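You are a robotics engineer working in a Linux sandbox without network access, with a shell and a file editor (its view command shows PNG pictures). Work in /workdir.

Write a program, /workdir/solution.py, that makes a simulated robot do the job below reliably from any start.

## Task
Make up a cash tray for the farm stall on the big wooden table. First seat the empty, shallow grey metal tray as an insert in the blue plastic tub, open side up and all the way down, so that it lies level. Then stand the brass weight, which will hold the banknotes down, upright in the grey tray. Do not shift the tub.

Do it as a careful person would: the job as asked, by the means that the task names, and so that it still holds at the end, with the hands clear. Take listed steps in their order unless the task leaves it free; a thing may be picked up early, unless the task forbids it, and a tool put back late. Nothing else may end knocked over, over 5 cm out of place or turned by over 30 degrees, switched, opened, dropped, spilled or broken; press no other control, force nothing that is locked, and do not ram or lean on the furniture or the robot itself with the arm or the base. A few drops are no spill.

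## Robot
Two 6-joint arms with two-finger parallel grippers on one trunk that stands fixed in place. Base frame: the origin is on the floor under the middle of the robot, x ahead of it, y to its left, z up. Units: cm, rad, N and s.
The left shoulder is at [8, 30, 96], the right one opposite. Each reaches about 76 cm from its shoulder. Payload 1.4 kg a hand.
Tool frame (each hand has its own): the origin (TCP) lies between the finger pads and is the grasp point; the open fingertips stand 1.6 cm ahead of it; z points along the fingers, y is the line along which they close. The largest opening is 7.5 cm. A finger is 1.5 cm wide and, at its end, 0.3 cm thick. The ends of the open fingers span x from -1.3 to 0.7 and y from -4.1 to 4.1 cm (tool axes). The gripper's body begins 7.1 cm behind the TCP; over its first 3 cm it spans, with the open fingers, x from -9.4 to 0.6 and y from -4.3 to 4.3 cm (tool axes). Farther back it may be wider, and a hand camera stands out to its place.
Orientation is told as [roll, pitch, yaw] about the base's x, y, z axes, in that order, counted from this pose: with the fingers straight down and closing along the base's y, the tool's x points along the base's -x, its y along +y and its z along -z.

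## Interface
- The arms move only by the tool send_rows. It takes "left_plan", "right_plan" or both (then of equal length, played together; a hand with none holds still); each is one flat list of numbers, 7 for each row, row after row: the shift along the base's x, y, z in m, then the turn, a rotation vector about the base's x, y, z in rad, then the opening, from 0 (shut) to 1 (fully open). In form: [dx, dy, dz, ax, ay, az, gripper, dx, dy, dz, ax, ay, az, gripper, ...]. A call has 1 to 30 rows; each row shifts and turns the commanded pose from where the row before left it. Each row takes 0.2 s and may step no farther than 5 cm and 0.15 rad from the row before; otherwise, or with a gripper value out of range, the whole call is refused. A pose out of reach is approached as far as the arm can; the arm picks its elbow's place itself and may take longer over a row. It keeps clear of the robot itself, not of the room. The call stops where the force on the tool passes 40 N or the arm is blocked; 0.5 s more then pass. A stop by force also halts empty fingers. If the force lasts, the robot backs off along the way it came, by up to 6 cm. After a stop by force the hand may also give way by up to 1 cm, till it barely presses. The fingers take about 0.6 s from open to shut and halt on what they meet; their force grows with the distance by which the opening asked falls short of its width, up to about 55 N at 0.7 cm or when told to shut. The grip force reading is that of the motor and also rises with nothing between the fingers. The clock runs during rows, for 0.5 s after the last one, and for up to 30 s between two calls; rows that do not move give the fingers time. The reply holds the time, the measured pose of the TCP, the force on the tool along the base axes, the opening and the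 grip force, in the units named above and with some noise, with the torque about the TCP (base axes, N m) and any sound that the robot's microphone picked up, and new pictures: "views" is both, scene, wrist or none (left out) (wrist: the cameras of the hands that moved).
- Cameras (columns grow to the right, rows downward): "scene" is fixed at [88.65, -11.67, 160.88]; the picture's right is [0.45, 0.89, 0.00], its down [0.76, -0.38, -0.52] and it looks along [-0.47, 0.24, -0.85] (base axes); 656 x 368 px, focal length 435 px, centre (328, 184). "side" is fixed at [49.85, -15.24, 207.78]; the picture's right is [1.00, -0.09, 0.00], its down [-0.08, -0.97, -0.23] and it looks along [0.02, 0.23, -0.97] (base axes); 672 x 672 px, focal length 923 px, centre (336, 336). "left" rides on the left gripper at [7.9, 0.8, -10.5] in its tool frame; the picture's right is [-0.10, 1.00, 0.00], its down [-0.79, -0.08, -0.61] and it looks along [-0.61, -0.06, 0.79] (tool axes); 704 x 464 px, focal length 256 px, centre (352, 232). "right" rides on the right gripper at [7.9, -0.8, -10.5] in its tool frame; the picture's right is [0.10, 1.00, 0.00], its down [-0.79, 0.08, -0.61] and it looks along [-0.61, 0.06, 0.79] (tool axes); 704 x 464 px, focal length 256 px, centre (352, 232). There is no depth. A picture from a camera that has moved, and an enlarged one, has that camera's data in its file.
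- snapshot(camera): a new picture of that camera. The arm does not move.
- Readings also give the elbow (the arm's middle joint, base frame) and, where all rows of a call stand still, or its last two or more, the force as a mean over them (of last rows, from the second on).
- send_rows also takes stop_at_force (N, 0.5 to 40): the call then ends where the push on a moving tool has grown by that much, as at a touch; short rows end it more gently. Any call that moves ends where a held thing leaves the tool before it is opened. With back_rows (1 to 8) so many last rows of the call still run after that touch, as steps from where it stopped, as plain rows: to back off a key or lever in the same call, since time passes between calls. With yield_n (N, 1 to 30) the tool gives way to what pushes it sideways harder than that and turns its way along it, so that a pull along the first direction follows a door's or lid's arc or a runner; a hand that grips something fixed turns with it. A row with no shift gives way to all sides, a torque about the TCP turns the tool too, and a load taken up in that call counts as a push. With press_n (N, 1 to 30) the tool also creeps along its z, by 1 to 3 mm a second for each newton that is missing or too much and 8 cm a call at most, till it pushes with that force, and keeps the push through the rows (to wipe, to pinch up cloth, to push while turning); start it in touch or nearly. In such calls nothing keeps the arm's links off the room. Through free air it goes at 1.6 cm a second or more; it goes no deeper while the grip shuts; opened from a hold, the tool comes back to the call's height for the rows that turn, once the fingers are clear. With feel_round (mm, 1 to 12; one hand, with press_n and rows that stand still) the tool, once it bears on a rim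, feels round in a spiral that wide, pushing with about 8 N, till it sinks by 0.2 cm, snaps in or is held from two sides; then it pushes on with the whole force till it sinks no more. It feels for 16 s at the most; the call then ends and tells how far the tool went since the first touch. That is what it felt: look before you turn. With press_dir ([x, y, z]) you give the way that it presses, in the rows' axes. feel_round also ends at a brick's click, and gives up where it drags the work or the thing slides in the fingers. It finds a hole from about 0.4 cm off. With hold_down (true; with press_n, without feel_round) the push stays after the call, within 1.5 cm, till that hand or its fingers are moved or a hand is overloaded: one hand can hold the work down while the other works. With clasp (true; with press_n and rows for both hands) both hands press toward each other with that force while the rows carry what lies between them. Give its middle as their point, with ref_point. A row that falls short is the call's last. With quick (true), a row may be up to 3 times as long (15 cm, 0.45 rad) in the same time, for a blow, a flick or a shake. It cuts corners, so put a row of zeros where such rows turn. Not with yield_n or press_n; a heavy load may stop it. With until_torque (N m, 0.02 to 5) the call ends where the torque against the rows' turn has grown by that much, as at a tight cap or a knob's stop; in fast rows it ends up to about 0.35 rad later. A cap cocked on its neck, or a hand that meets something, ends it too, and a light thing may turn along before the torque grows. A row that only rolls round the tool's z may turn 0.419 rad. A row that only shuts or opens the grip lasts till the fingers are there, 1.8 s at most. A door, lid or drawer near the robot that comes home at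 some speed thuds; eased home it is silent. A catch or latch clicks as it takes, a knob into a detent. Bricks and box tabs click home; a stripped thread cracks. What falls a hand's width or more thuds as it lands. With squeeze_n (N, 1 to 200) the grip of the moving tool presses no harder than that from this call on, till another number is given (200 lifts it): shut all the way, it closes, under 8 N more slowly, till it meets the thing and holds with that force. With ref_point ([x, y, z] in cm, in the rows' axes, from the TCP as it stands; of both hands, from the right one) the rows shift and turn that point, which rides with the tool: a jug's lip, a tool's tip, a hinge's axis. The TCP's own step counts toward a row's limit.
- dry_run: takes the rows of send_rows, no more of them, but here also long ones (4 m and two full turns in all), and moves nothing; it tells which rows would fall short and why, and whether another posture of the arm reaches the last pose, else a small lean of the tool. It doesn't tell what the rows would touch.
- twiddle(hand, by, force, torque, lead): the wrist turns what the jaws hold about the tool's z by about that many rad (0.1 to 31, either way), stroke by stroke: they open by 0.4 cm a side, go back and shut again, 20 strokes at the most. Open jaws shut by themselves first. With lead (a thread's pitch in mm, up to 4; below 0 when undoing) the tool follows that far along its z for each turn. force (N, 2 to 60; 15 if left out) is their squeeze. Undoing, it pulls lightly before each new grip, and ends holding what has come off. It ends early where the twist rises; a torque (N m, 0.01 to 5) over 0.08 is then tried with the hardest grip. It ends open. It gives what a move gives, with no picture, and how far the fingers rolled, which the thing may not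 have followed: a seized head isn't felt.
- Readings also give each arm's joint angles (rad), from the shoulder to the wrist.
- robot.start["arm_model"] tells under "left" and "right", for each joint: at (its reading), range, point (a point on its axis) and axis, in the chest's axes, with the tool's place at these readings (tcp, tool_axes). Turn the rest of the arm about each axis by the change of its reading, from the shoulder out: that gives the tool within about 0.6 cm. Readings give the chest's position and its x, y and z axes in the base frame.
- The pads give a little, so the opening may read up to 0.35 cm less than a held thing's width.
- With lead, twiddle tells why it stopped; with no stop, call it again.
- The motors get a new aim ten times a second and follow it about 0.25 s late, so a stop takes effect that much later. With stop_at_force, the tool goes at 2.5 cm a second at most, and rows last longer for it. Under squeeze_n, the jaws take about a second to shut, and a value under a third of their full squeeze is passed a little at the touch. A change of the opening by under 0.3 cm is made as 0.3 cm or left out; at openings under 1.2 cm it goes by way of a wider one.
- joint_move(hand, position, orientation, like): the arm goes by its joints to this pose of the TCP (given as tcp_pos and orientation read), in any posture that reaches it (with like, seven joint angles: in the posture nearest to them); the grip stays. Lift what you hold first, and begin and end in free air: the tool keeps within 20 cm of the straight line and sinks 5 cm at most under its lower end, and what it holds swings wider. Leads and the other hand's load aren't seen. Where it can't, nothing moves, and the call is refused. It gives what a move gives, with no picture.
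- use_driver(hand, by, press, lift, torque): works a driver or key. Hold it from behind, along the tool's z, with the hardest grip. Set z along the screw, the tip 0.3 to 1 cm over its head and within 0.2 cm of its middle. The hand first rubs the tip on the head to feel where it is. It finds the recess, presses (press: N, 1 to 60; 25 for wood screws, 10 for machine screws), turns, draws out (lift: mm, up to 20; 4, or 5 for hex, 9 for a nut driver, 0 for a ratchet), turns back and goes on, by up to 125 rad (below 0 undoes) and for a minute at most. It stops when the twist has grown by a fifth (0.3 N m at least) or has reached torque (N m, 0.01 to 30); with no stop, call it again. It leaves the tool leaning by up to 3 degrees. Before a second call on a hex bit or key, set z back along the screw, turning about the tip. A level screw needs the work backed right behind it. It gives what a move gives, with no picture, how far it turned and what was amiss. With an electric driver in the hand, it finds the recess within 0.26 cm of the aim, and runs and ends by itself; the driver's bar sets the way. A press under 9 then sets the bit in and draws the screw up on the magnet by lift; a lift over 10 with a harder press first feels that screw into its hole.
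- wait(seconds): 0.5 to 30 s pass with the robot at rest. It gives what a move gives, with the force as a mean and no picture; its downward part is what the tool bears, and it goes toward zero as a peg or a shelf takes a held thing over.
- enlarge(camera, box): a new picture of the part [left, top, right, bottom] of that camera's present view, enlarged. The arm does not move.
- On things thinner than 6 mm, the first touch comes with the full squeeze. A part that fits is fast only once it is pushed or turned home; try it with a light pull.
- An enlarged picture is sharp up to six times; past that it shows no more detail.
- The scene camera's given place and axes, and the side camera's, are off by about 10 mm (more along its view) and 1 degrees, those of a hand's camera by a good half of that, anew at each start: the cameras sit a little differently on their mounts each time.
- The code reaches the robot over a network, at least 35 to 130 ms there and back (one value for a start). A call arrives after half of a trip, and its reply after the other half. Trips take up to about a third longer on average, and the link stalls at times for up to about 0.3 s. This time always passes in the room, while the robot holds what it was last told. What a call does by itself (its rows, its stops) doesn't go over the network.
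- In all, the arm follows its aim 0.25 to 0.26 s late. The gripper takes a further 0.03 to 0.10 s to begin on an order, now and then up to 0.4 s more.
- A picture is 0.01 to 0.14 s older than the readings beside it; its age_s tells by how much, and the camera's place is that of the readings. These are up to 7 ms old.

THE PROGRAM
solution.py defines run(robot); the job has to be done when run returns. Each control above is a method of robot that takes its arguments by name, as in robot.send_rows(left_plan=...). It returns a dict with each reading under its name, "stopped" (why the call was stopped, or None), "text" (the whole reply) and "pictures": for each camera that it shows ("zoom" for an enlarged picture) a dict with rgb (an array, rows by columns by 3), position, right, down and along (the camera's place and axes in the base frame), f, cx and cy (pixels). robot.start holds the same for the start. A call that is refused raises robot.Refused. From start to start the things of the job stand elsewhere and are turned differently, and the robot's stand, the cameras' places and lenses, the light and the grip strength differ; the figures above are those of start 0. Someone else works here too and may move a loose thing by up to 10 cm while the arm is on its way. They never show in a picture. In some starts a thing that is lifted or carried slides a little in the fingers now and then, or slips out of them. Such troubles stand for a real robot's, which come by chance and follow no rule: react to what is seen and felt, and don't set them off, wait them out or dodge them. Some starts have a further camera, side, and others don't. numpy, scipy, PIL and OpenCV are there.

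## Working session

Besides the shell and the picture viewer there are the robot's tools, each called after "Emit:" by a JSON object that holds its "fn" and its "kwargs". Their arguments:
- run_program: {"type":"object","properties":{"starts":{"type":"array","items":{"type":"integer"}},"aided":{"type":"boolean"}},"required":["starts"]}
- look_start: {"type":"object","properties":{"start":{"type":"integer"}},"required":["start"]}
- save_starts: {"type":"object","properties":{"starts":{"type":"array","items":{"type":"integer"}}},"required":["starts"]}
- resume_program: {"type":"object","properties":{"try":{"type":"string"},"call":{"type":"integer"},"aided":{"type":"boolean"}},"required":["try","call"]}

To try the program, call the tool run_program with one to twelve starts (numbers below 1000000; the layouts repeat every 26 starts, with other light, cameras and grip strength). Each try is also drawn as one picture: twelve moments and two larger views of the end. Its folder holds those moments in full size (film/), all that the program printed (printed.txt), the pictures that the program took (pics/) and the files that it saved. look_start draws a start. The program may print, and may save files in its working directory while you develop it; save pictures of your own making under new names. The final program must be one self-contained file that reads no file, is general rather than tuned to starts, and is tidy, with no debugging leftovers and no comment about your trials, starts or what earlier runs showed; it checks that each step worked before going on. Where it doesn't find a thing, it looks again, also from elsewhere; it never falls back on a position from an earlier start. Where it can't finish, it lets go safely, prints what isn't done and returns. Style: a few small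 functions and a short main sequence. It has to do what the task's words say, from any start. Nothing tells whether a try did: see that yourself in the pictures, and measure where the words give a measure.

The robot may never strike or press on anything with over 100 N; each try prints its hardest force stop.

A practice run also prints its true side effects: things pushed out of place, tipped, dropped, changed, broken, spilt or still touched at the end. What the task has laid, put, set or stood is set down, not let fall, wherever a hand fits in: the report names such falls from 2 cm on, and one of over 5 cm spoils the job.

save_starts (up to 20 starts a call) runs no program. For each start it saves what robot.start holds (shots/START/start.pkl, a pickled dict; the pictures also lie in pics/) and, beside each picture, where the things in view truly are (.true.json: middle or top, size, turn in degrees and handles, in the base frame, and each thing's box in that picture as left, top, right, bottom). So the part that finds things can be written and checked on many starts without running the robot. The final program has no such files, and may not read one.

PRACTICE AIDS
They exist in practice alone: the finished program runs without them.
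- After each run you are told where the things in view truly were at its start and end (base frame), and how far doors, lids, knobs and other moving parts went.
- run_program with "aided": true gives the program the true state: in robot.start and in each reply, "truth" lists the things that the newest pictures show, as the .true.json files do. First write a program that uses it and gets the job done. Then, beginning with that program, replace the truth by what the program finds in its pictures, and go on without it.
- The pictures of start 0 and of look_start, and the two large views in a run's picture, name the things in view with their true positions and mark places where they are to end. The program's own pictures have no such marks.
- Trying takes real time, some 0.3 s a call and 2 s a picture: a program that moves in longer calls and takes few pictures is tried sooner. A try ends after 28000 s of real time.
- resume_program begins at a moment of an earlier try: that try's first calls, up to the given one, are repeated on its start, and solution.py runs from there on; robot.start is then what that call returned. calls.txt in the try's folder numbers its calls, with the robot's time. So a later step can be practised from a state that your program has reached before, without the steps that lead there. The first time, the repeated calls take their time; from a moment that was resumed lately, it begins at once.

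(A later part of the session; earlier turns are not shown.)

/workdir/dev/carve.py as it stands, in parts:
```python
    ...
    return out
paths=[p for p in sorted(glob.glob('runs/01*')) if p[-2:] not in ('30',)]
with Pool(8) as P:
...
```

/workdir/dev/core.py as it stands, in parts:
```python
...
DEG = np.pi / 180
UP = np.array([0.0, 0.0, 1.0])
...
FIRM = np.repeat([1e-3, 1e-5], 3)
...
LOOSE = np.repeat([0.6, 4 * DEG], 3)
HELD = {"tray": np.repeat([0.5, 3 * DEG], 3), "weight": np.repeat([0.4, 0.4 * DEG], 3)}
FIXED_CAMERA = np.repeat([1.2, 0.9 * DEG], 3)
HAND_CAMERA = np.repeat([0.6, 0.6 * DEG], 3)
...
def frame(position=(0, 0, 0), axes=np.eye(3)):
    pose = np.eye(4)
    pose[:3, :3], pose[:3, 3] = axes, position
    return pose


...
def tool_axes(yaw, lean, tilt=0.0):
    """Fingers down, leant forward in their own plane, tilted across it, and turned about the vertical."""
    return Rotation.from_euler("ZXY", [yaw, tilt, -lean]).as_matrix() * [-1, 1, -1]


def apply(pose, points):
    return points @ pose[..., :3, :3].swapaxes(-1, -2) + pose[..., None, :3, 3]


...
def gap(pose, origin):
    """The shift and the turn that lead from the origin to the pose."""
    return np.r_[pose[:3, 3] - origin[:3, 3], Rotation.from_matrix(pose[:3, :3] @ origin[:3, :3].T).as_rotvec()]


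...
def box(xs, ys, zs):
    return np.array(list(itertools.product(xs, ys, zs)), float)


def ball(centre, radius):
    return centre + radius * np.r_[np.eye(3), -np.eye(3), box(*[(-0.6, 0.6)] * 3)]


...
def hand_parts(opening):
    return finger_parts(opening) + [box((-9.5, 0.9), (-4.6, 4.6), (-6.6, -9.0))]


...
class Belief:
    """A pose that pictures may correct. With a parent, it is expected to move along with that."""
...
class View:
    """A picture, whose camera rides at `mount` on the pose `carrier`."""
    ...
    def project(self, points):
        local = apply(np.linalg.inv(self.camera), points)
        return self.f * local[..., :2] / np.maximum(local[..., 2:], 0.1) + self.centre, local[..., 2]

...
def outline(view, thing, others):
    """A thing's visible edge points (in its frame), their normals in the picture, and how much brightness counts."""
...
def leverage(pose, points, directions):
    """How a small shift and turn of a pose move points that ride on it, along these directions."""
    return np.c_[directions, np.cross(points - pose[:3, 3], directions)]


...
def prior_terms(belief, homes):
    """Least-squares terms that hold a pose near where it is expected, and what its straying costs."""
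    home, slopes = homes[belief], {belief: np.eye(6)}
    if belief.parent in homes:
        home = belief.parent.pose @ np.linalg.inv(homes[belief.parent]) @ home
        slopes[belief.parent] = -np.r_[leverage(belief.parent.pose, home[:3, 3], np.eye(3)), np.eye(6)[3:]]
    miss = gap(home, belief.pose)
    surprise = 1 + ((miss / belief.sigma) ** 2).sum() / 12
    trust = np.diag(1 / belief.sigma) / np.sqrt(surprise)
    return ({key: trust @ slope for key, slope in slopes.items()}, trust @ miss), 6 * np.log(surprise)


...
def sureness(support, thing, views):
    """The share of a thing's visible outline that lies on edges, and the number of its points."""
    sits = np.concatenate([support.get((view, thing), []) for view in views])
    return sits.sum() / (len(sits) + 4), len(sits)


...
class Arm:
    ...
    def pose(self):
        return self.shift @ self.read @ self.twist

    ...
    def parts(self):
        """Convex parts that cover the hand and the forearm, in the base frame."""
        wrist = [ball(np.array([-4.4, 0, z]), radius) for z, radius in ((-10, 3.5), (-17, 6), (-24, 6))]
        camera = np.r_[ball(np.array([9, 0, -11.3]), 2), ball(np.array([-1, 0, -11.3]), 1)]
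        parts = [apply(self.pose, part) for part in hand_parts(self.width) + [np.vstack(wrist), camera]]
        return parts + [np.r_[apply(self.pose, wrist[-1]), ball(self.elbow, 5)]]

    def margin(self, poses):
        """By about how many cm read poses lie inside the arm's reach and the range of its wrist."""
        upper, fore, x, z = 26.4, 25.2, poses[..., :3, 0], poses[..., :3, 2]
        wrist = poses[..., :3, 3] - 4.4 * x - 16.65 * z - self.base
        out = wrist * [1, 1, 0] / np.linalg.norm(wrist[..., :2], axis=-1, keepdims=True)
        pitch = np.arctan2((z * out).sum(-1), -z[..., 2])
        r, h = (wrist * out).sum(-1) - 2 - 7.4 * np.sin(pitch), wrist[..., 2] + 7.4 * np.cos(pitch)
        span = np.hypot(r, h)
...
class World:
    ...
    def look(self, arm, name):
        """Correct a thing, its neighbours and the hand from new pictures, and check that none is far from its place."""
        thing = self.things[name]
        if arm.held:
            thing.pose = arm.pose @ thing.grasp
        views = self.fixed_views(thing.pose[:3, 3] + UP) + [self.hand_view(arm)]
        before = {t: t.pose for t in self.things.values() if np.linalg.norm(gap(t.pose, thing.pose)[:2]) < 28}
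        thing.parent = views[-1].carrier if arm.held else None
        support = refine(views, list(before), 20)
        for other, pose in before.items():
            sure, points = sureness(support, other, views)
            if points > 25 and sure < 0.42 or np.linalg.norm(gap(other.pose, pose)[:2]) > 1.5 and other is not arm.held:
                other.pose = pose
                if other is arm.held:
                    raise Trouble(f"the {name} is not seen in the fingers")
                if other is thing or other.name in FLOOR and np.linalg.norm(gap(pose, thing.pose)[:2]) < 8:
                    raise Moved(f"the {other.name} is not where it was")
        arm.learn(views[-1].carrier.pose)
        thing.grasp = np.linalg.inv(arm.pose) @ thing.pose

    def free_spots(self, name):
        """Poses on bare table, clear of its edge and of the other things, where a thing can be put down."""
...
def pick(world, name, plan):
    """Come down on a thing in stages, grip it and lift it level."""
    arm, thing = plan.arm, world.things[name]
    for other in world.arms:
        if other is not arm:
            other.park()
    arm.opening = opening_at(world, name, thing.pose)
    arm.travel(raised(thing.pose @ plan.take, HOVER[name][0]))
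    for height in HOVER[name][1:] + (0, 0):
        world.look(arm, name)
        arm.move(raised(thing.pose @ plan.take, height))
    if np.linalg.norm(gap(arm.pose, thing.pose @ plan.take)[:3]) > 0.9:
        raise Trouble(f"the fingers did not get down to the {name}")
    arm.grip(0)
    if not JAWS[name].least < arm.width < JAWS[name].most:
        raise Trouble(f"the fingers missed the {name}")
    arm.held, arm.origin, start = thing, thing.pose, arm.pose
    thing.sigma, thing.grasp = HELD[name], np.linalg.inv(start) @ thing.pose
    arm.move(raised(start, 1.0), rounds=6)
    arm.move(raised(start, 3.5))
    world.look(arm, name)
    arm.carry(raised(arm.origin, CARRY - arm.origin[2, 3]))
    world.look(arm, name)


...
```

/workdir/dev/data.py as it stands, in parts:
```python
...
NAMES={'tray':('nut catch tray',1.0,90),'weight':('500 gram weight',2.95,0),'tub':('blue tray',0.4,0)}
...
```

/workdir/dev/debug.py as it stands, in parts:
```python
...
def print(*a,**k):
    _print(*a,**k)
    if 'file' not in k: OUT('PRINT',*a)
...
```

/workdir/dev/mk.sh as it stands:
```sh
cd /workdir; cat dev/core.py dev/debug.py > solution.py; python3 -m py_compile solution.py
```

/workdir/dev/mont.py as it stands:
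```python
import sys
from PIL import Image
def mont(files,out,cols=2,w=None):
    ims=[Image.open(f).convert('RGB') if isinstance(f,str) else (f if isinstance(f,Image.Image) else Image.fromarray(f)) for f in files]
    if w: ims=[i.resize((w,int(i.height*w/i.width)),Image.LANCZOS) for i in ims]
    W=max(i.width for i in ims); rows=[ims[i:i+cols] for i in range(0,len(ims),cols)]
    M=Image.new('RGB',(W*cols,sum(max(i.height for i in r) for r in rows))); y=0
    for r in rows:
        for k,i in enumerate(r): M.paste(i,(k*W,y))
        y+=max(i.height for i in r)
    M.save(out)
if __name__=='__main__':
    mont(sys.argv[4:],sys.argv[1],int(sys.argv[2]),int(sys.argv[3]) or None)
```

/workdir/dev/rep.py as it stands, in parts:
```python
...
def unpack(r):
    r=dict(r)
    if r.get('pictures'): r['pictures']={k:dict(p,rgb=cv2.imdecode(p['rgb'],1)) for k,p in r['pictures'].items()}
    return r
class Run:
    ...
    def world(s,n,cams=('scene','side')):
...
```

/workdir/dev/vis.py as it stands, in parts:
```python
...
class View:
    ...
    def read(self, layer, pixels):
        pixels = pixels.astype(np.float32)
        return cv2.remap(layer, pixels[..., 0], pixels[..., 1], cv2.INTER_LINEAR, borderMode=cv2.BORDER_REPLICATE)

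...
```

```bash
cd /workdir; cat > dev/chain.py <<'E'
"""replay the looks with a held thing in chain; print errors relative to the holder's"""
from rep import *
import core
from multiprocessing import Pool
_r=core.refine; last={}
def rf(v,t,*a,**k):
    s=_r(v,t,*a,**k); last.update(v=v,t=t,s=s); return s
core.refine=rf
def truths(r,upto):
    T={}
    for k,kw,rep in r.log[:upto]:
        for t in rep.get('truth') or []: T[t['name']]=t
    return T
def err(t,T):
    k,h,dy=NAMES[t.name]; t_=T[k]; c=np.array(t_.get('centre',t_.get('top')))
    return np.r_[t.pose[:3,3]+h*t.pose[:3,2]-c,(np.degrees(np.arctan2(t.pose[1,0],t.pose[0,0]))-t_['yaw']-dy+90)%180-90, np.degrees(np.arccos(min(1,t.pose[2,2])))-(t_.get('tilt') or 0)]
def chain(a):
    path,what,cams,only=a; r=Run(path); prev=None; out=[]
    for n in range(len(r.looks)):
        w,arm,name=r.world(n,cams)
        if not arm.held or name!=what or (only and n not in only): prev=None; continue
        if prev and np.allclose(prev[1].origin,arm.origin):
            pw,pa=prev
            arm.shift,arm.twist,arm.seen_at=pa.shift,pa.twist,pa.seen_at
            for k in ('pose','grasp','sigma','home','pivot'):
                for nm,t in w.things.items():
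                    if hasattr(pw.things[nm],k): setattr(t,k,getattr(pw.things[nm],k))
        elif hasattr(arm,'take'): arm.take(arm.held,arm.held.grasp)
        try: w.look(arm,name); msg=''
        except Trouble as e: msg=str(e)
        T=truths(r,r.i); t=w.things[name]
        near=np.linalg.norm(gap(t.pose,w.things['tub'].pose)[:2])<9
        e=err(t,T); b=err(w.things['tub'],T); e[:2]-=b[:2]; e[3]-=b[3]
        out.append((path,n,near,t.pose[2,3],e,[round(float(sureness(last['s'],t,[v])[0]),2) for v in last['v']],msg)); prev=w,arm
        if only: draw(r,f'/tmp/ov{n}.jpg')
    return out
def draw(r,name):
    ims=[]
    pics=[p for k,kw,rep in r.log[r.i-4:r.i] for p in (rep.get('pictures') or {}).items()]
    for v in last['v']:
        p=[p for k,p in pics if abs(p['f']-v.f)<1e-6][-1]
        im=cv2.imdecode(p['rgb'],1).copy(); im[v.free==0]=im[v.free==0]//3*2
        im=cv2.resize(im,None,fx=2,fy=2,interpolation=cv2.INTER_CUBIC)
        for t in last['t']:
            pts=outline(v,t,last['t'])[0]
            if len(pts):
                for q in v.project(apply(t.pose,pts))[0]: cv2.circle(im,(int(q[0]*8+2),int(q[1]*8+2)),7,(255,0,255) if t.name!='tub' else (255,255,0),-1,cv2.LINE_AA,2)
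        ims.append(cv2.resize(im,(im.shape[1]*700//im.shape[0],700),interpolation=cv2.INTER_AREA))
    cv2.imwrite(name,np.hstack(ims)[...,::-1])
if __name__=='__main__':
    cv2.setNumThreads(1)
    what=sys.argv[1]; cams=tuple(sys.argv[2].split(',')); 
    if len(sys.argv)>4 and sys.argv[4].isdigit(): jobs=[(sys.argv[3],what,cams,list(map(int,sys.argv[4:])))]
    else: jobs=[(p,what,cams,None) for p in (sys.argv[3:] or sorted(glob.glob('runs/01[01]*')))]
    with Pool(2) as P: R=sum(P.map(chain,jobs,1),[])
    np.set_printoptions(precision=2,suppress=True,floatmode='fixed')
    for p,n,near,z,e,s,m in R:
        if len(jobs)<3 or m or (near and np.linalg.norm(e[:3])>0.45): print(p[5:],n,f'z={z:.1f}',e,s,m)
    for lab,f in (('lifted',lambda x:not x[2]),('over',lambda x:x[2] and x[3]>84.5),('in',lambda x:x[2] and x[3]<=84.5)):
        E=np.array([x[4] for x in R if f(x) and not ('011_start30' in x[0] and x[1] in(14,15))])
        if len(E): print(lab,len(E),'mean',E.mean(0),'rms',np.sqrt((E**2).mean(0)),'max',abs(E).max(0))
E
export OMP_NUM_THREADS=1 OPENBLAS_NUM_THREADS=1; time python dev/chain.py tray scene,side
```

```text
010_start3 17 z=87.6 [ 0.27 -0.28  0.23  0.46 -1.10] [0.64, 0.0, 0.54] 
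011_start30 10 z=88.0 [0.40 0.30 0.20 0.54 1.70] [0.73, 0.47, 0.58] 
011_start30 11 z=86.3 [ 0.31  0.21  0.25  0.00 -1.51] [0.74, 0.51, 0.61] 
011_start30 12 z=83.6 [ 0.78  0.46  0.58 -0.19 -1.08] [0.63, 0.48, 0.6] 
011_start30 13 z=83.5 [ 2.30 -0.98  2.33 -1.41 -2.59] [0.47, 0.51, 0.84] 
011_start30 14 z=83.4 [ 2.36 -1.25  3.04 -0.15  1.40] [0.41, 0.57, 0.0] 
011_start30 15 z=83.5 [ 0.62 -0.45  3.08 -0.00  1.07] [0.4, 0.55, 0.0] the tub is not where it was
011_start30 24 z=81.6 [ 0.50  0.25  0.14 -1.72 -0.39] [0.72, 0.49, 0.62] 
011_start30 25 z=81.3 [ 0.40  0.21  0.31 -0.53 -1.25] [0.76, 0.55, 0.0] 
011_start33 9 z=82.1 [-0.03  0.08  0.47 -0.90  3.34] [0.75, 0.58, 0.28] 
lifted 80 mean [ 0.05 -0.25  0.02  0.08 -0.12] rms [0.16 0.26 0.09 0.50 0.76] max [0.34 0.46 0.26 1.46 2.27]
over 49 mean [ 0.09 -0.02  0.02  0.12 -0.18] rms [0.13 0.10 0.13 0.51 0.79] max [0.40 0.30 0.31 1.68 2.16]
in 46 mean [ 0.14 -0.03  0.15  0.00 -0.30] rms [0.38 0.19 0.39 0.63 1.65] max [2.30 0.98 2.33 1.72 4.12]
real	3m43.057s
user	6m42.154s
sys	0m0.851s
```

```bash
cd /workdir; export OMP_NUM_THREADS=1 OPENBLAS_NUM_THREADS=1; python dev/chain.py tray scene,side runs/011_start30 8 9 10 11 12; python dev/mont.py m.png 1 2000 /tmp/ov10.jpg /tmp/ov12.jpg
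```

```text
011_start30 8 z=84.4 [ 0.07 -0.21  0.12  0.09 -0.46] [0.83, 0.63, 0.61] 
011_start30 9 z=87.4 [ 0.08 -0.23  0.07 -0.72 -0.44] [0.8, 0.3, 0.63] 
011_start30 10 z=88.0 [0.40 0.30 0.20 0.54 1.70] [0.73, 0.47, 0.58] 
011_start30 11 z=86.3 [ 0.31  0.21  0.25  0.00 -1.51] [0.74, 0.51, 0.61] 
011_start30 12 z=83.6 [ 0.78  0.46  0.58 -0.19 -1.08] [0.63, 0.48, 0.6] 
lifted 2 mean [ 0.07 -0.22  0.09 -0.32 -0.45] rms [0.07 0.22 0.10 0.51 0.45] max [0.08 0.23 0.12 0.72 0.46]
over 2 mean [0.35 0.25 0.23 0.27 0.10] rms [0.36 0.26 0.23 0.38 1.61] max [0.40 0.30 0.25 0.54 1.70]
in 1 mean [ 0.78  0.46  0.58 -0.19 -1.08] rms [0.78 0.46 0.58 0.19 1.08] max [0.78 0.46 0.58 0.19 1.08]
```

View /workdir/m.png

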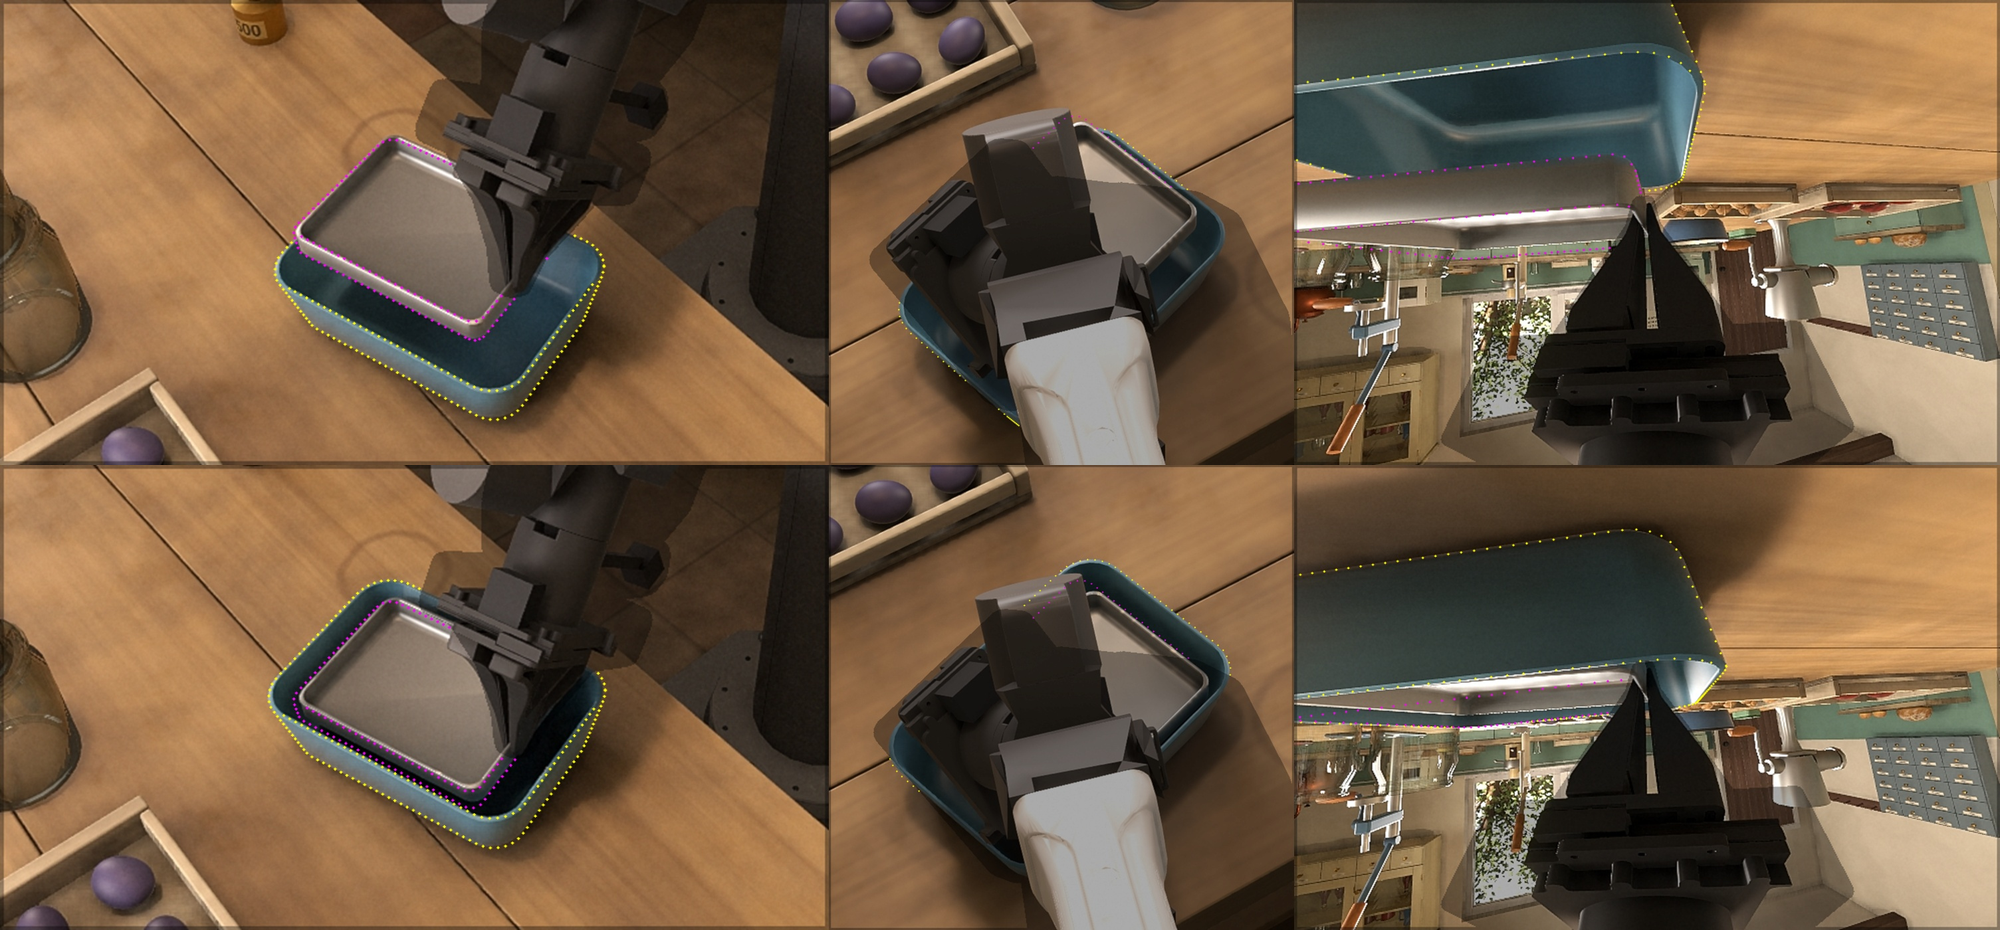

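```bash
cd /workdir; cat > dev/carve3.py <<'E'
from rep import *
from PIL import Image
xs=np.arange(-14,14,0.5); ys=np.arange(-9,9.01,0.5); zs=np.arange(-16,9,0.5)
V=box(xs,ys,zs).astype(np.float32)
from multiprocessing import Pool
def job(path):
    r=Run(path); A=np.zeros((2,len(V)),np.int32)
    for n in range(0,len(r.looks)-1,2):
        i,st,arm,name,a,k=r.looks[n]; nx=r.looks[n+1]
        d=nx[1]['arms'][arm=='right']; d0=st['arms'][arm=='right']
        if d.get('seen_at') is None or np.linalg.norm(gap(d['seen_at'],d0['read'])[:3])>0.3: continue
        pose=d['shift']@d['seen_at']@d['twist']
        W=apply(pose,np.array([-4.4,0,-16.65]))[0]; nn=np.cross(UP,W-d['base']); nn/=np.linalg.norm(nn); z=pose[:3,2]; z=z-nn*(z@nn); z/=np.linalg.norm(z)
        L=frame(W,np.c_[np.cross(nn,z),nn,z])
        for k_,kw,rep in r.log[i:i+2]:
            if k_!='enlarge': continue
            p=unpack(rep)['pictures']['zoom']; v=View(p,Belief(st['cams'][kw['camera']],FIRM))
            rgb=cv2.GaussianBlur(p['rgb'],(0,0),1.5).astype(float); sat=rgb.max(2)-rgb.min(2)
            free=((sat>0.3*rgb.max(2))&(sat>14)).astype(np.uint8)
            px=v.project(apply(L,V))[0].round().astype(int); h,w=free.shape
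            ok=(px[:,0]>=0)&(px[:,0]<w)&(px[:,1]>=0)&(px[:,1]<h)
            A[0,ok]+=free[px[ok,1],px[ok,0]]; A[1,ok]+=1
    return A
with Pool(2) as P: A=sum(P.map(job,sorted(glob.glob('runs/01*')))).reshape(2,len(xs),len(ys),len(zs))
F=np.where(A[1]>15,A[0]/np.maximum(A[1],1),1); S=10
def panel(M,a,b):
    im=cv2.resize((255*np.clip(M/0.25,0,1)).astype(np.uint8).T,None,fx=S,fy=S,interpolation=cv2.INTER_NEAREST); im=np.dstack([im]*3).copy()
    f=lambda u,v:(int((u-a[0])/0.5*S+S/2),int((v-b[0])/0.5*S+S/2))
    for u in range(int(a[0])//2*2,int(a[-1])+1,2):
        cv2.line(im,f(u,b[0]),f(u,b[-1]),(120,160,255),1); cv2.putText(im,str(u),(f(u,0)[0]+1,im.shape[0]-3),0,0.35,(200,0,0))
    for v in range(int(b[0])//2*2,int(b[-1])+1,2):
        cv2.line(im,f(a[0],v),f(a[-1],v),(120,160,255),1); cv2.putText(im,str(v),(1,f(0,v)[1]-1),0,0.35,(200,0,0))
    return im
Image.fromarray(np.hstack([panel(F.min(1),xs,zs),panel(F.min(0),ys,zs)])).save('m.png')
E
export OMP_NUM_THREADS=1 OPENBLAS_NUM_THREADS=1; time python dev/carve3.py
```

```text
real	0m22.635s
user	0m37.010s
sys	0m0.841s
```

View /workdir/m.png

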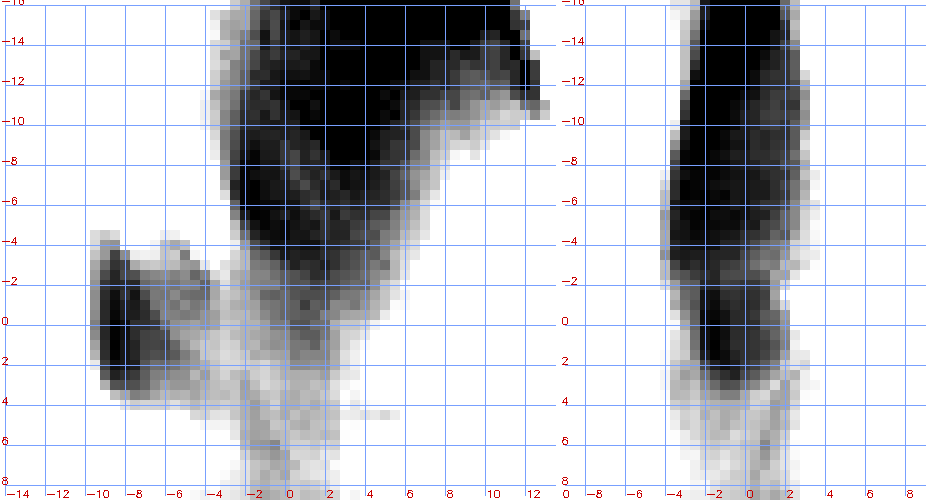

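```bash
cd /workdir; cp dev/core.py dev/core_011.py; python - <<'E'
s=open('dev/core.py').read()
def rep(a,b):
    global s
    assert s.count(a)==1,a
    s=s.replace(a,b)
rep('''        wrist = [ball(np.array([-4.4, 0, z]), radius) for z, radius in ((-10, 3.5), (-17, 6), (-24, 6))]
        camera = np.r_[ball(np.array([9, 0, -11.3]), 2), ball(np.array([-1, 0, -11.3]), 1)]
        parts = [apply(self.pose, part) for part in hand_parts(self.width) + [np.vstack(wrist), camera]]
        return parts + [np.r_[apply(self.pose, wrist[-1]), ball(self.elbow, 5)]]

    def margin(self, poses):
        """By about how many cm read poses lie inside the arm's reach and the range of its wrist."""
        upper, fore, x, z = 26.4, 25.2, poses[..., :3, 0], poses[..., :3, 2]
        wrist = poses[..., :3, 3] - 4.4 * x - 16.65 * z - self.base
        out = wrist * [1, 1, 0] / np.linalg.norm(wrist[..., :2], axis=-1, keepdims=True)
        pitch = np.arctan2((z * out).sum(-1), -z[..., 2])
''','''        wrist, out, pitch = self.wrist(self.pose)
        link = frame(self.base + wrist, tool_axes(np.arctan2(out[1], out[0]), pitch))
        motor, joint = (apply(link, box(xs, (-3.5, 3.5), zs)) for xs, zs in (((-9.5, 3), (-4, 3.5)), ((-3, 4), (-11, 0))))
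        neck = np.r_[ball(np.array([-4.4, 0, -9]), 3.3), ball(np.array([-4.4, 0, -16]), 3.3)]
        camera = np.r_[ball(np.array([8.5, 0, -11.7]), 2), ball(np.array([-1, 0, -12]), 1)]
        parts = [apply(self.pose, part) for part in hand_parts(self.width) + [neck, camera]]
        return parts + [motor, np.r_[joint, ball(self.elbow, 5)]]

    def wrist(self, poses):
        """For these tool poses: the wrist's place from the base, the level direction of that, and the wrist's pitch."""
        place = apply(poses, np.array([[-4.4, 0, -16.65]]))[..., 0, :] - self.base
        out = place * [1, 1, 0] / np.linalg.norm(place[..., :2], axis=-1, keepdims=True)
        return place, out, np.arctan2((poses[..., :3, 2] * out).sum(-1), -poses[..., 2, 2])

    def margin(self, poses):
        """By about how many cm read poses lie inside the arm's reach and the range of its wrist."""
        upper, fore, x = 26.4, 25.2, poses[..., :3, 0]
        wrist, out, pitch = self.wrist(poses)
''')
rep('''    home, slopes = homes[belief], {belief: np.eye(6)}
    if belief.parent in homes:
        home = belief.parent.pose @ np.linalg.inv(homes[belief.parent]) @ home
        slopes[belief.parent] = -np.r_[leverage(belief.parent.pose, home[:3, 3], np.eye(3)), np.eye(6)[3:]]
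    miss = gap(home, belief.pose)
''','''    miss, slopes = gap(homes[belief], belief.pose), {belief: np.eye(6)}
    if belief.parent in homes:  # a held thing slides about the grasp point, along the tool's axes
        tool, axes = belief.parent.pose, belief.parent.pose[:3, :3].T
        gripped = belief.pose @ np.linalg.inv(homes[belief]) @ homes[belief.parent]
        miss = (gap(tool, gripped).reshape(2, 3) @ axes.T).ravel()
        slopes = {key: sign * np.r_[leverage(key.pose, tool[:3, 3], axes), np.c_[0 * axes, axes]]
                  for key, sign in ((belief, 1), (belief.parent, -1))}
''')
rep('''HELD = {"tray": np.repeat([0.5, 3 * DEG], 3), "weight": np.repeat([0.4, 0.4 * DEG], 3)}
''','''TAKEN = {"tray": np.repeat([0.4, 3 * DEG], 3), "weight": np.repeat([0.4, 0.4 * DEG], 3)}
HELD = {"tray": np.array([0.1, 0.04, 0.1, 0.6 * DEG, 2 * DEG, 0.6 * DEG]), "weight": np.repeat([0.15, 0.4 * DEG], 3)}
''')
rep('''        thing.grasp = np.linalg.inv(arm.pose) @ thing.pose

''','''        if arm.held:
            thing.grasp, thing.sigma = np.linalg.inv(arm.pose) @ thing.pose, HELD[name]

''')
rep("thing.sigma, thing.grasp = HELD[name], np","thing.sigma, thing.grasp = TAKEN[name], np")
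open('dev/core.py','w').write(s)
s=open('dev/chain.py').read()
rep("elif hasattr(arm,'take'): arm.take(arm.held,arm.held.grasp)","else: arm.held.sigma=TAKEN[name]")
open('dev/chain.py','w').write(s)
E
export OMP_NUM_THREADS=1 OPENBLAS_NUM_THREADS=1; python dev/chain.py tray scene,side runs/011_start30 8 9 10 11 12 13; python dev/mont.py m.png 1 2000 /tmp/ov10.jpg /tmp/ov12.jpg /tmp/ov13.jpg
```

```text
011_start30 8 z=84.4 [ 0.06 -0.24  0.07  0.04 -0.51] [0.83, 0.76, 0.6] 
011_start30 9 z=87.3 [ 0.04 -0.28 -0.03 -0.21 -0.05] [0.81, 0.72, 0.59] 
011_start30 10 z=87.6 [-0.02  0.02 -0.22  0.36 -0.27] [0.6, 0.7, 0.51] 
011_start30 11 z=85.8 [-0.06 -0.06 -0.23  0.20  0.27] [0.63, 0.65, 0.47] 
011_start30 12 z=83.1 [ 0.10 -0.05  0.07  0.00 -0.44] [0.54, 0.55, 0.68] 
011_start30 13 z=81.1 [ 0.17 -0.10 -0.11 -0.51 -0.36] [0.5, 0.55, 0.0] 
lifted 2 mean [ 0.05 -0.26  0.02 -0.09 -0.28] rms [0.05 0.26 0.06 0.15 0.36] max [0.06 0.28 0.07 0.21 0.51]
over 2 mean [-0.04 -0.02 -0.23  0.28  0.00] rms [0.05 0.04 0.23 0.29 0.27] max [0.06 0.06 0.23 0.36 0.27]
in 2 mean [ 0.14 -0.07 -0.02 -0.26 -0.40] rms [0.14 0.07 0.09 0.36 0.40] max [0.17 0.10 0.11 0.51 0.44]
```

View /workdir/m.png

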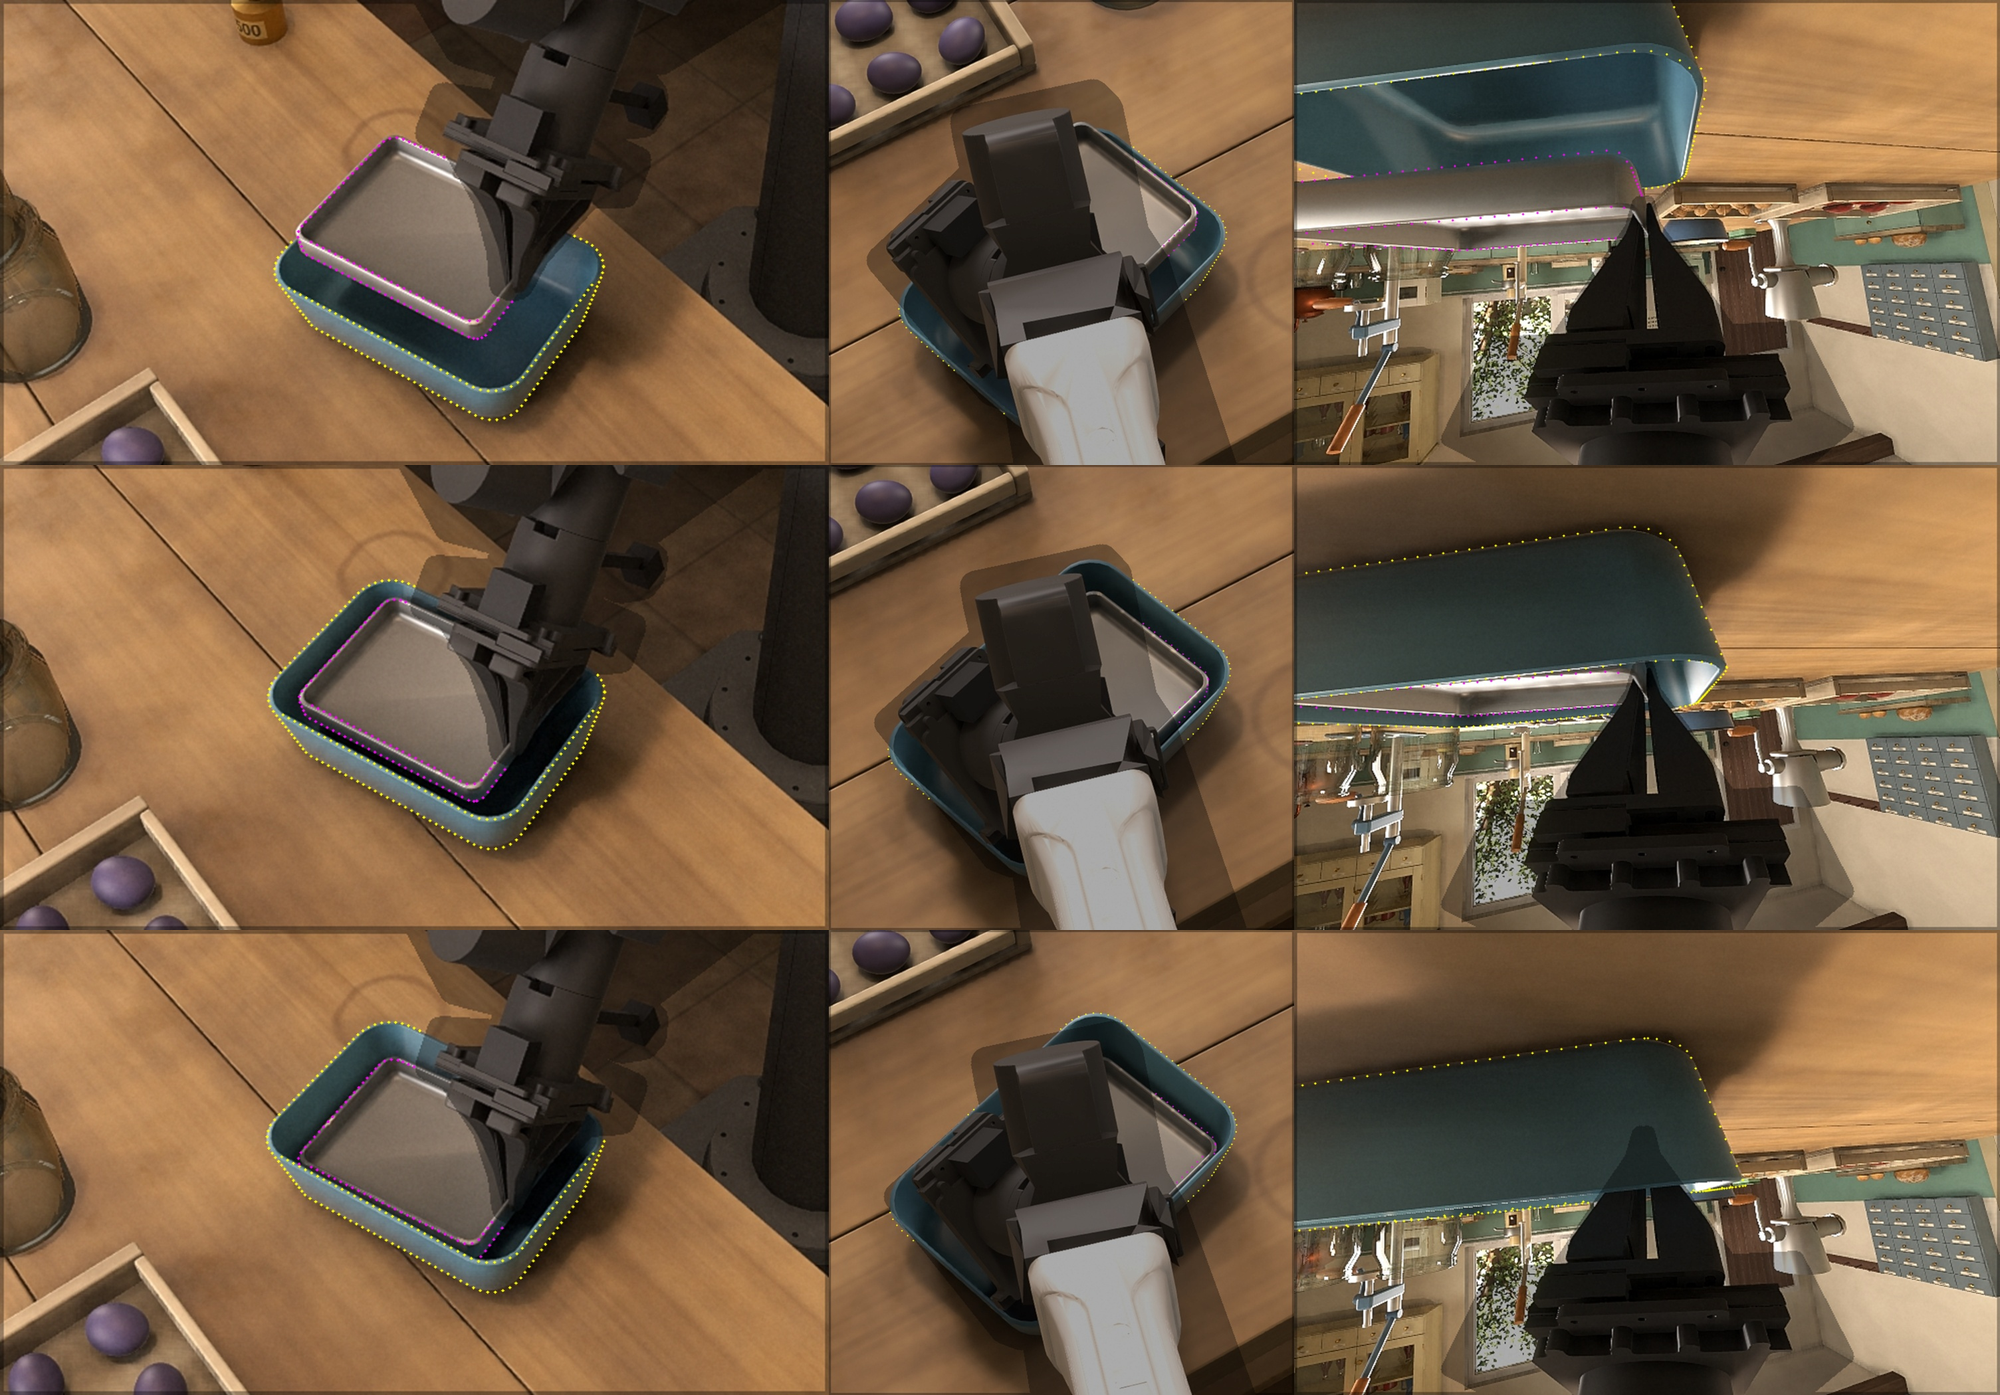

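```bash
cd /workdir; export OMP_NUM_THREADS=1 OPENBLAS_NUM_THREADS=1; time python dev/chain.py tray scene,side; time python dev/chain.py tray scene
```

```text
011_start30 15 z=80.2 [-1.93  0.72 -0.20  0.09  2.37] [0.65, 0.59, 0.0] the tub is not where it was
011_start35 7 z=87.6 [-0.27 -0.09 -0.40  0.28  1.23] [0.67, 0.5, 0.61] 
011_start35 8 z=87.8 [-0.36 -0.02 -0.41  0.43  0.23] [0.67, 0.42, 0.53] 
011_start35 9 z=85.5 [-0.46 -0.09 -0.43 -0.60  0.62] [0.61, 0.46, 0.52] 
011_start35 10 z=82.8 [-0.60 -0.19 -0.45 -0.71  0.69] [0.71, 0.34, 0.46] 
011_start35 11 z=81.3 [-0.67 -0.14 -0.31 -0.85 -0.06] [0.53, 0.29, 0.49] 
lifted 80 mean [ 0.05 -0.25  0.01  0.05 -0.13] rms [0.16 0.27 0.09 0.50 0.71] max [0.35 0.49 0.25 1.54 1.98]
over 49 mean [ 0.00 -0.01 -0.04  0.15  0.02] rms [0.12 0.08 0.16 0.50 0.73] max [0.46 0.23 0.43 1.48 2.39]
in 46 mean [-0.00 -0.04  0.06  0.19 -0.33] rms [0.15 0.10 0.17 0.53 1.05] max [0.67 0.26 0.45 1.21 3.46]
011_start26 9 z=81.2 [-0.12 -0.20  0.44  0.31  0.18] [0.68, 0.5] 
011_start30 15 z=80.3 [-1.87  0.70 -0.13  0.36  2.13] [0.73, 0.0] the tub is not where it was
011_start33 9 z=81.7 [-0.45 -0.08  0.09 -0.98  3.21] [0.72, 0.0] 
011_start33 10 z=81.2 [-0.44 -0.07  0.15 -0.48 -3.51] [0.57, 0.48] 
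011_start35 8 z=87.8 [-0.34  0.01 -0.40  0.65  0.23] [0.68, 0.54] 
011_start35 9 z=85.5 [-0.45 -0.05 -0.42 -0.40  0.68] [0.62, 0.53] 
011_start35 10 z=82.8 [-0.64 -0.22 -0.50 -0.78  0.77] [0.72, 0.46] 
011_start35 11 z=81.0 [-0.81 -0.27 -0.59 -0.92  1.21] [0.72, 0.52] 
lifted 80 mean [ 0.10 -0.26  0.12  0.10 -0.02] rms [0.19 0.30 0.17 0.53 0.61] max [0.38 0.68 0.46 1.22 1.57]
over 49 mean [ 0.03 -0.01  0.00  0.28  0.11] rms [0.16 0.13 0.18 0.65 0.82] max [0.45 0.27 0.42 2.16 2.43]
in 46 mean [-0.04 -0.05  0.06  0.35 -0.24] rms [0.22 0.15 0.19 0.73 1.25] max [0.81 0.35 0.59 1.58 3.51]
real	3m39.262s
user	6m33.920s
sys	0m0.845s

real	2m36.472s
user	4m42.215s
sys	0m0.749s
```

```bash
cd /workdir; export OMP_NUM_THREADS=1 OPENBLAS_NUM_THREADS=1; grep -A3 -E "LOOK (5|6|7|8|9|10|11) " runs/011_start35/out.txt | grep -v move | cut -c1-170; python dev/chain.py tray scene,side runs/011_start35 5 6 7 8 9 10 11; python dev/mont.py m.png 1 2000 /tmp/ov6.jpg /tmp/ov7.jpg /tmp/ov10.jpg
```

```text
 LOOK 5 call 67 t=76.8 cpu 1.1 left tray:0.83/0.45/0.60 hand+[0.10 -0.08 -0.12][-0.1 0.3 0.1] w=0.26
      tray [64.04 32.40 83.40] yaw 66.5 tilt 0.7 | err [0.45 -0.29 0.10] yaw 0.5 T tilt 0
      grasp [0.07 -0.10 -0.10][-0.4 -0.6 0.5]
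 LOOK 6 call 71 t=80.0 cpu 1.0 left tray:0.85/0.38/0.63 hand+[0.08 0.00 -0.08][-0.2 -0.0 0.2] w=0.26
      tray [64.19 32.60 87.80] yaw 66.6 tilt 0.2 | err [0.39 -0.29 0.00] yaw 0.6 T tilt 0
      grasp [0.05 -0.14 -0.10][-0.6 -0.6 0.6]
PLAN tray call 71 left tcp [-7.3 -0.1 2.1] r=55.6 yaw,lean,tilt=[-19 30 0] m=4.6 -> rest [0.7 0.0 0.4] tip 0 cpu 0.0 r=50.9 yaw,lean,tilt=[-62 31 1] m=6.6
--
 LOOK 7 call 77 t=87.3 cpu 2.8 left tub:0.89/0.75/0.76 tray:0.72/0.49/0.69 weight:0.77/0.00/0.20 hand+[0.21 1.13 0.26][-1.9 1.5 -0.1] w=0.26
      tub [55.65 2.68 80.00] yaw -4.1 tilt 0.0 | err [0.25 0.08 0.00] yaw -0.1 T tilt None
      tray [56.75 3.54 87.90] yaw -4.4 tilt 2.4 | err [0.36 0.08 -0.10] yaw 0.6 T tilt 2
      grasp [-0.03 -0.04 0.05][-0.4 -0.0 0.1]
--
 LOOK 8 call 82 t=92.5 cpu 2.6 left tub:0.87/0.73/0.75 tray:0.73/0.43/0.66 weight:0.76/0.00/0.19 hand+[0.07 -0.16 -0.00][-0.4 0.0 -0.4] w=0.26
      tub [55.65 2.69 80.00] yaw -4.3 tilt 0.0 | err [0.25 0.09 0.00] yaw -0.3 T tilt None
      tray [56.52 2.41 88.12] yaw -4.6 tilt 0.5 | err [0.32 0.12 -0.08] yaw 0.4 T tilt 1
      grasp [-0.04 -0.04 0.07][-0.4 -0.0 0.0]
--
 LOOK 9 call 86 t=96.7 cpu 3.0 left tub:0.89/0.65/0.75 tray:0.71/0.35/0.63 weight:0.76/0.00/0.22 hand+[0.11 0.08 -0.05][-0.2 0.0 -0.1] w=0.26
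      tub [55.64 2.68 80.00] yaw -4.2 tilt 0.0 | err [0.24 0.08 0.00] yaw -0.2 T tilt None
      tray [56.35 2.67 85.84] yaw -4.3 tilt 0.2 | err [0.36 0.07 -0.06] yaw -0.3 T tilt 1
      grasp [-0.03 0.02 0.08][-0.2 0.1 -0.2]
--
 LOOK 10 call 92 t=103.0 cpu 3.1 left tub:0.88/0.69/0.78 tray:0.70/0.45/0.60 weight:0.75/0.00/0.33 hand+[0.03 -0.11 0.03][-0.8 -0.3 -0.1] w=0.26
      tub [55.65 2.70 80.00] yaw -4.4 tilt 0.0 | err [0.25 0.10 0.00] yaw -0.4 T tilt None
      tray [56.41 2.45 83.29] yaw -4.2 tilt 0.9 | err [0.30 -0.04 -0.01] yaw -0.2 T tilt 1
      grasp [-0.01 0.06 0.07][-0.1 0.2 -0.1]
--
 LOOK 11 call 97 t=108.3 cpu 3.1 left tub:0.87/0.71/0.74 tray:0.71/0.43/0.75 weight:0.75/0.00/0.30 hand+[0.11 0.01 0.03][0.2 -0.0 0.1] w=0.26
      tub [55.65 2.70 80.00] yaw -4.4 tilt 0.0 | err [0.25 0.10 0.00] yaw -0.4 T tilt None
      tray [56.51 2.67 81.68] yaw -4.1 tilt 1.2 | err [0.32 -0.05 0.08] yaw -0.1 T tilt 2
      grasp [-0.12 0.09 -0.12][-1.0 -0.5 -0.1]
011_start35 5 z=83.5 [ 0.15 -0.38  0.16  1.06  0.59] [0.83, 0.0, 0.6] 
011_start35 6 z=87.9 [ 0.09 -0.39  0.07  1.22  0.14] [0.85, 0.0, 0.62] 
011_start35 7 z=87.6 [-0.27 -0.09 -0.40  0.28  1.23] [0.67, 0.5, 0.61] 
011_start35 8 z=87.8 [-0.36 -0.02 -0.41  0.43  0.23] [0.67, 0.42, 0.53] 
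011_start35 9 z=85.5 [-0.46 -0.09 -0.43 -0.60  0.62] [0.61, 0.46, 0.52] 
011_start35 10 z=82.8 [-0.60 -0.19 -0.45 -0.71  0.69] [0.71, 0.34, 0.46] 
011_start35 11 z=81.3 [-0.67 -0.14 -0.31 -0.85 -0.06] [0.53, 0.29, 0.49] 
lifted 2 mean [ 0.12 -0.39  0.12  1.14  0.37] rms [0.12 0.39 0.13 1.15 0.43] max [0.15 0.39 0.16 1.22 0.59]
over 3 mean [-0.36 -0.07 -0.42  0.04  0.69] rms [0.37 0.07 0.42 0.46 0.80] max [0.46 0.09 0.43 0.60 1.23]
in 2 mean [-0.63 -0.17 -0.38 -0.78  0.31] rms [0.63 0.17 0.39 0.78 0.49] max [0.67 0.19 0.45 0.85 0.69]
```

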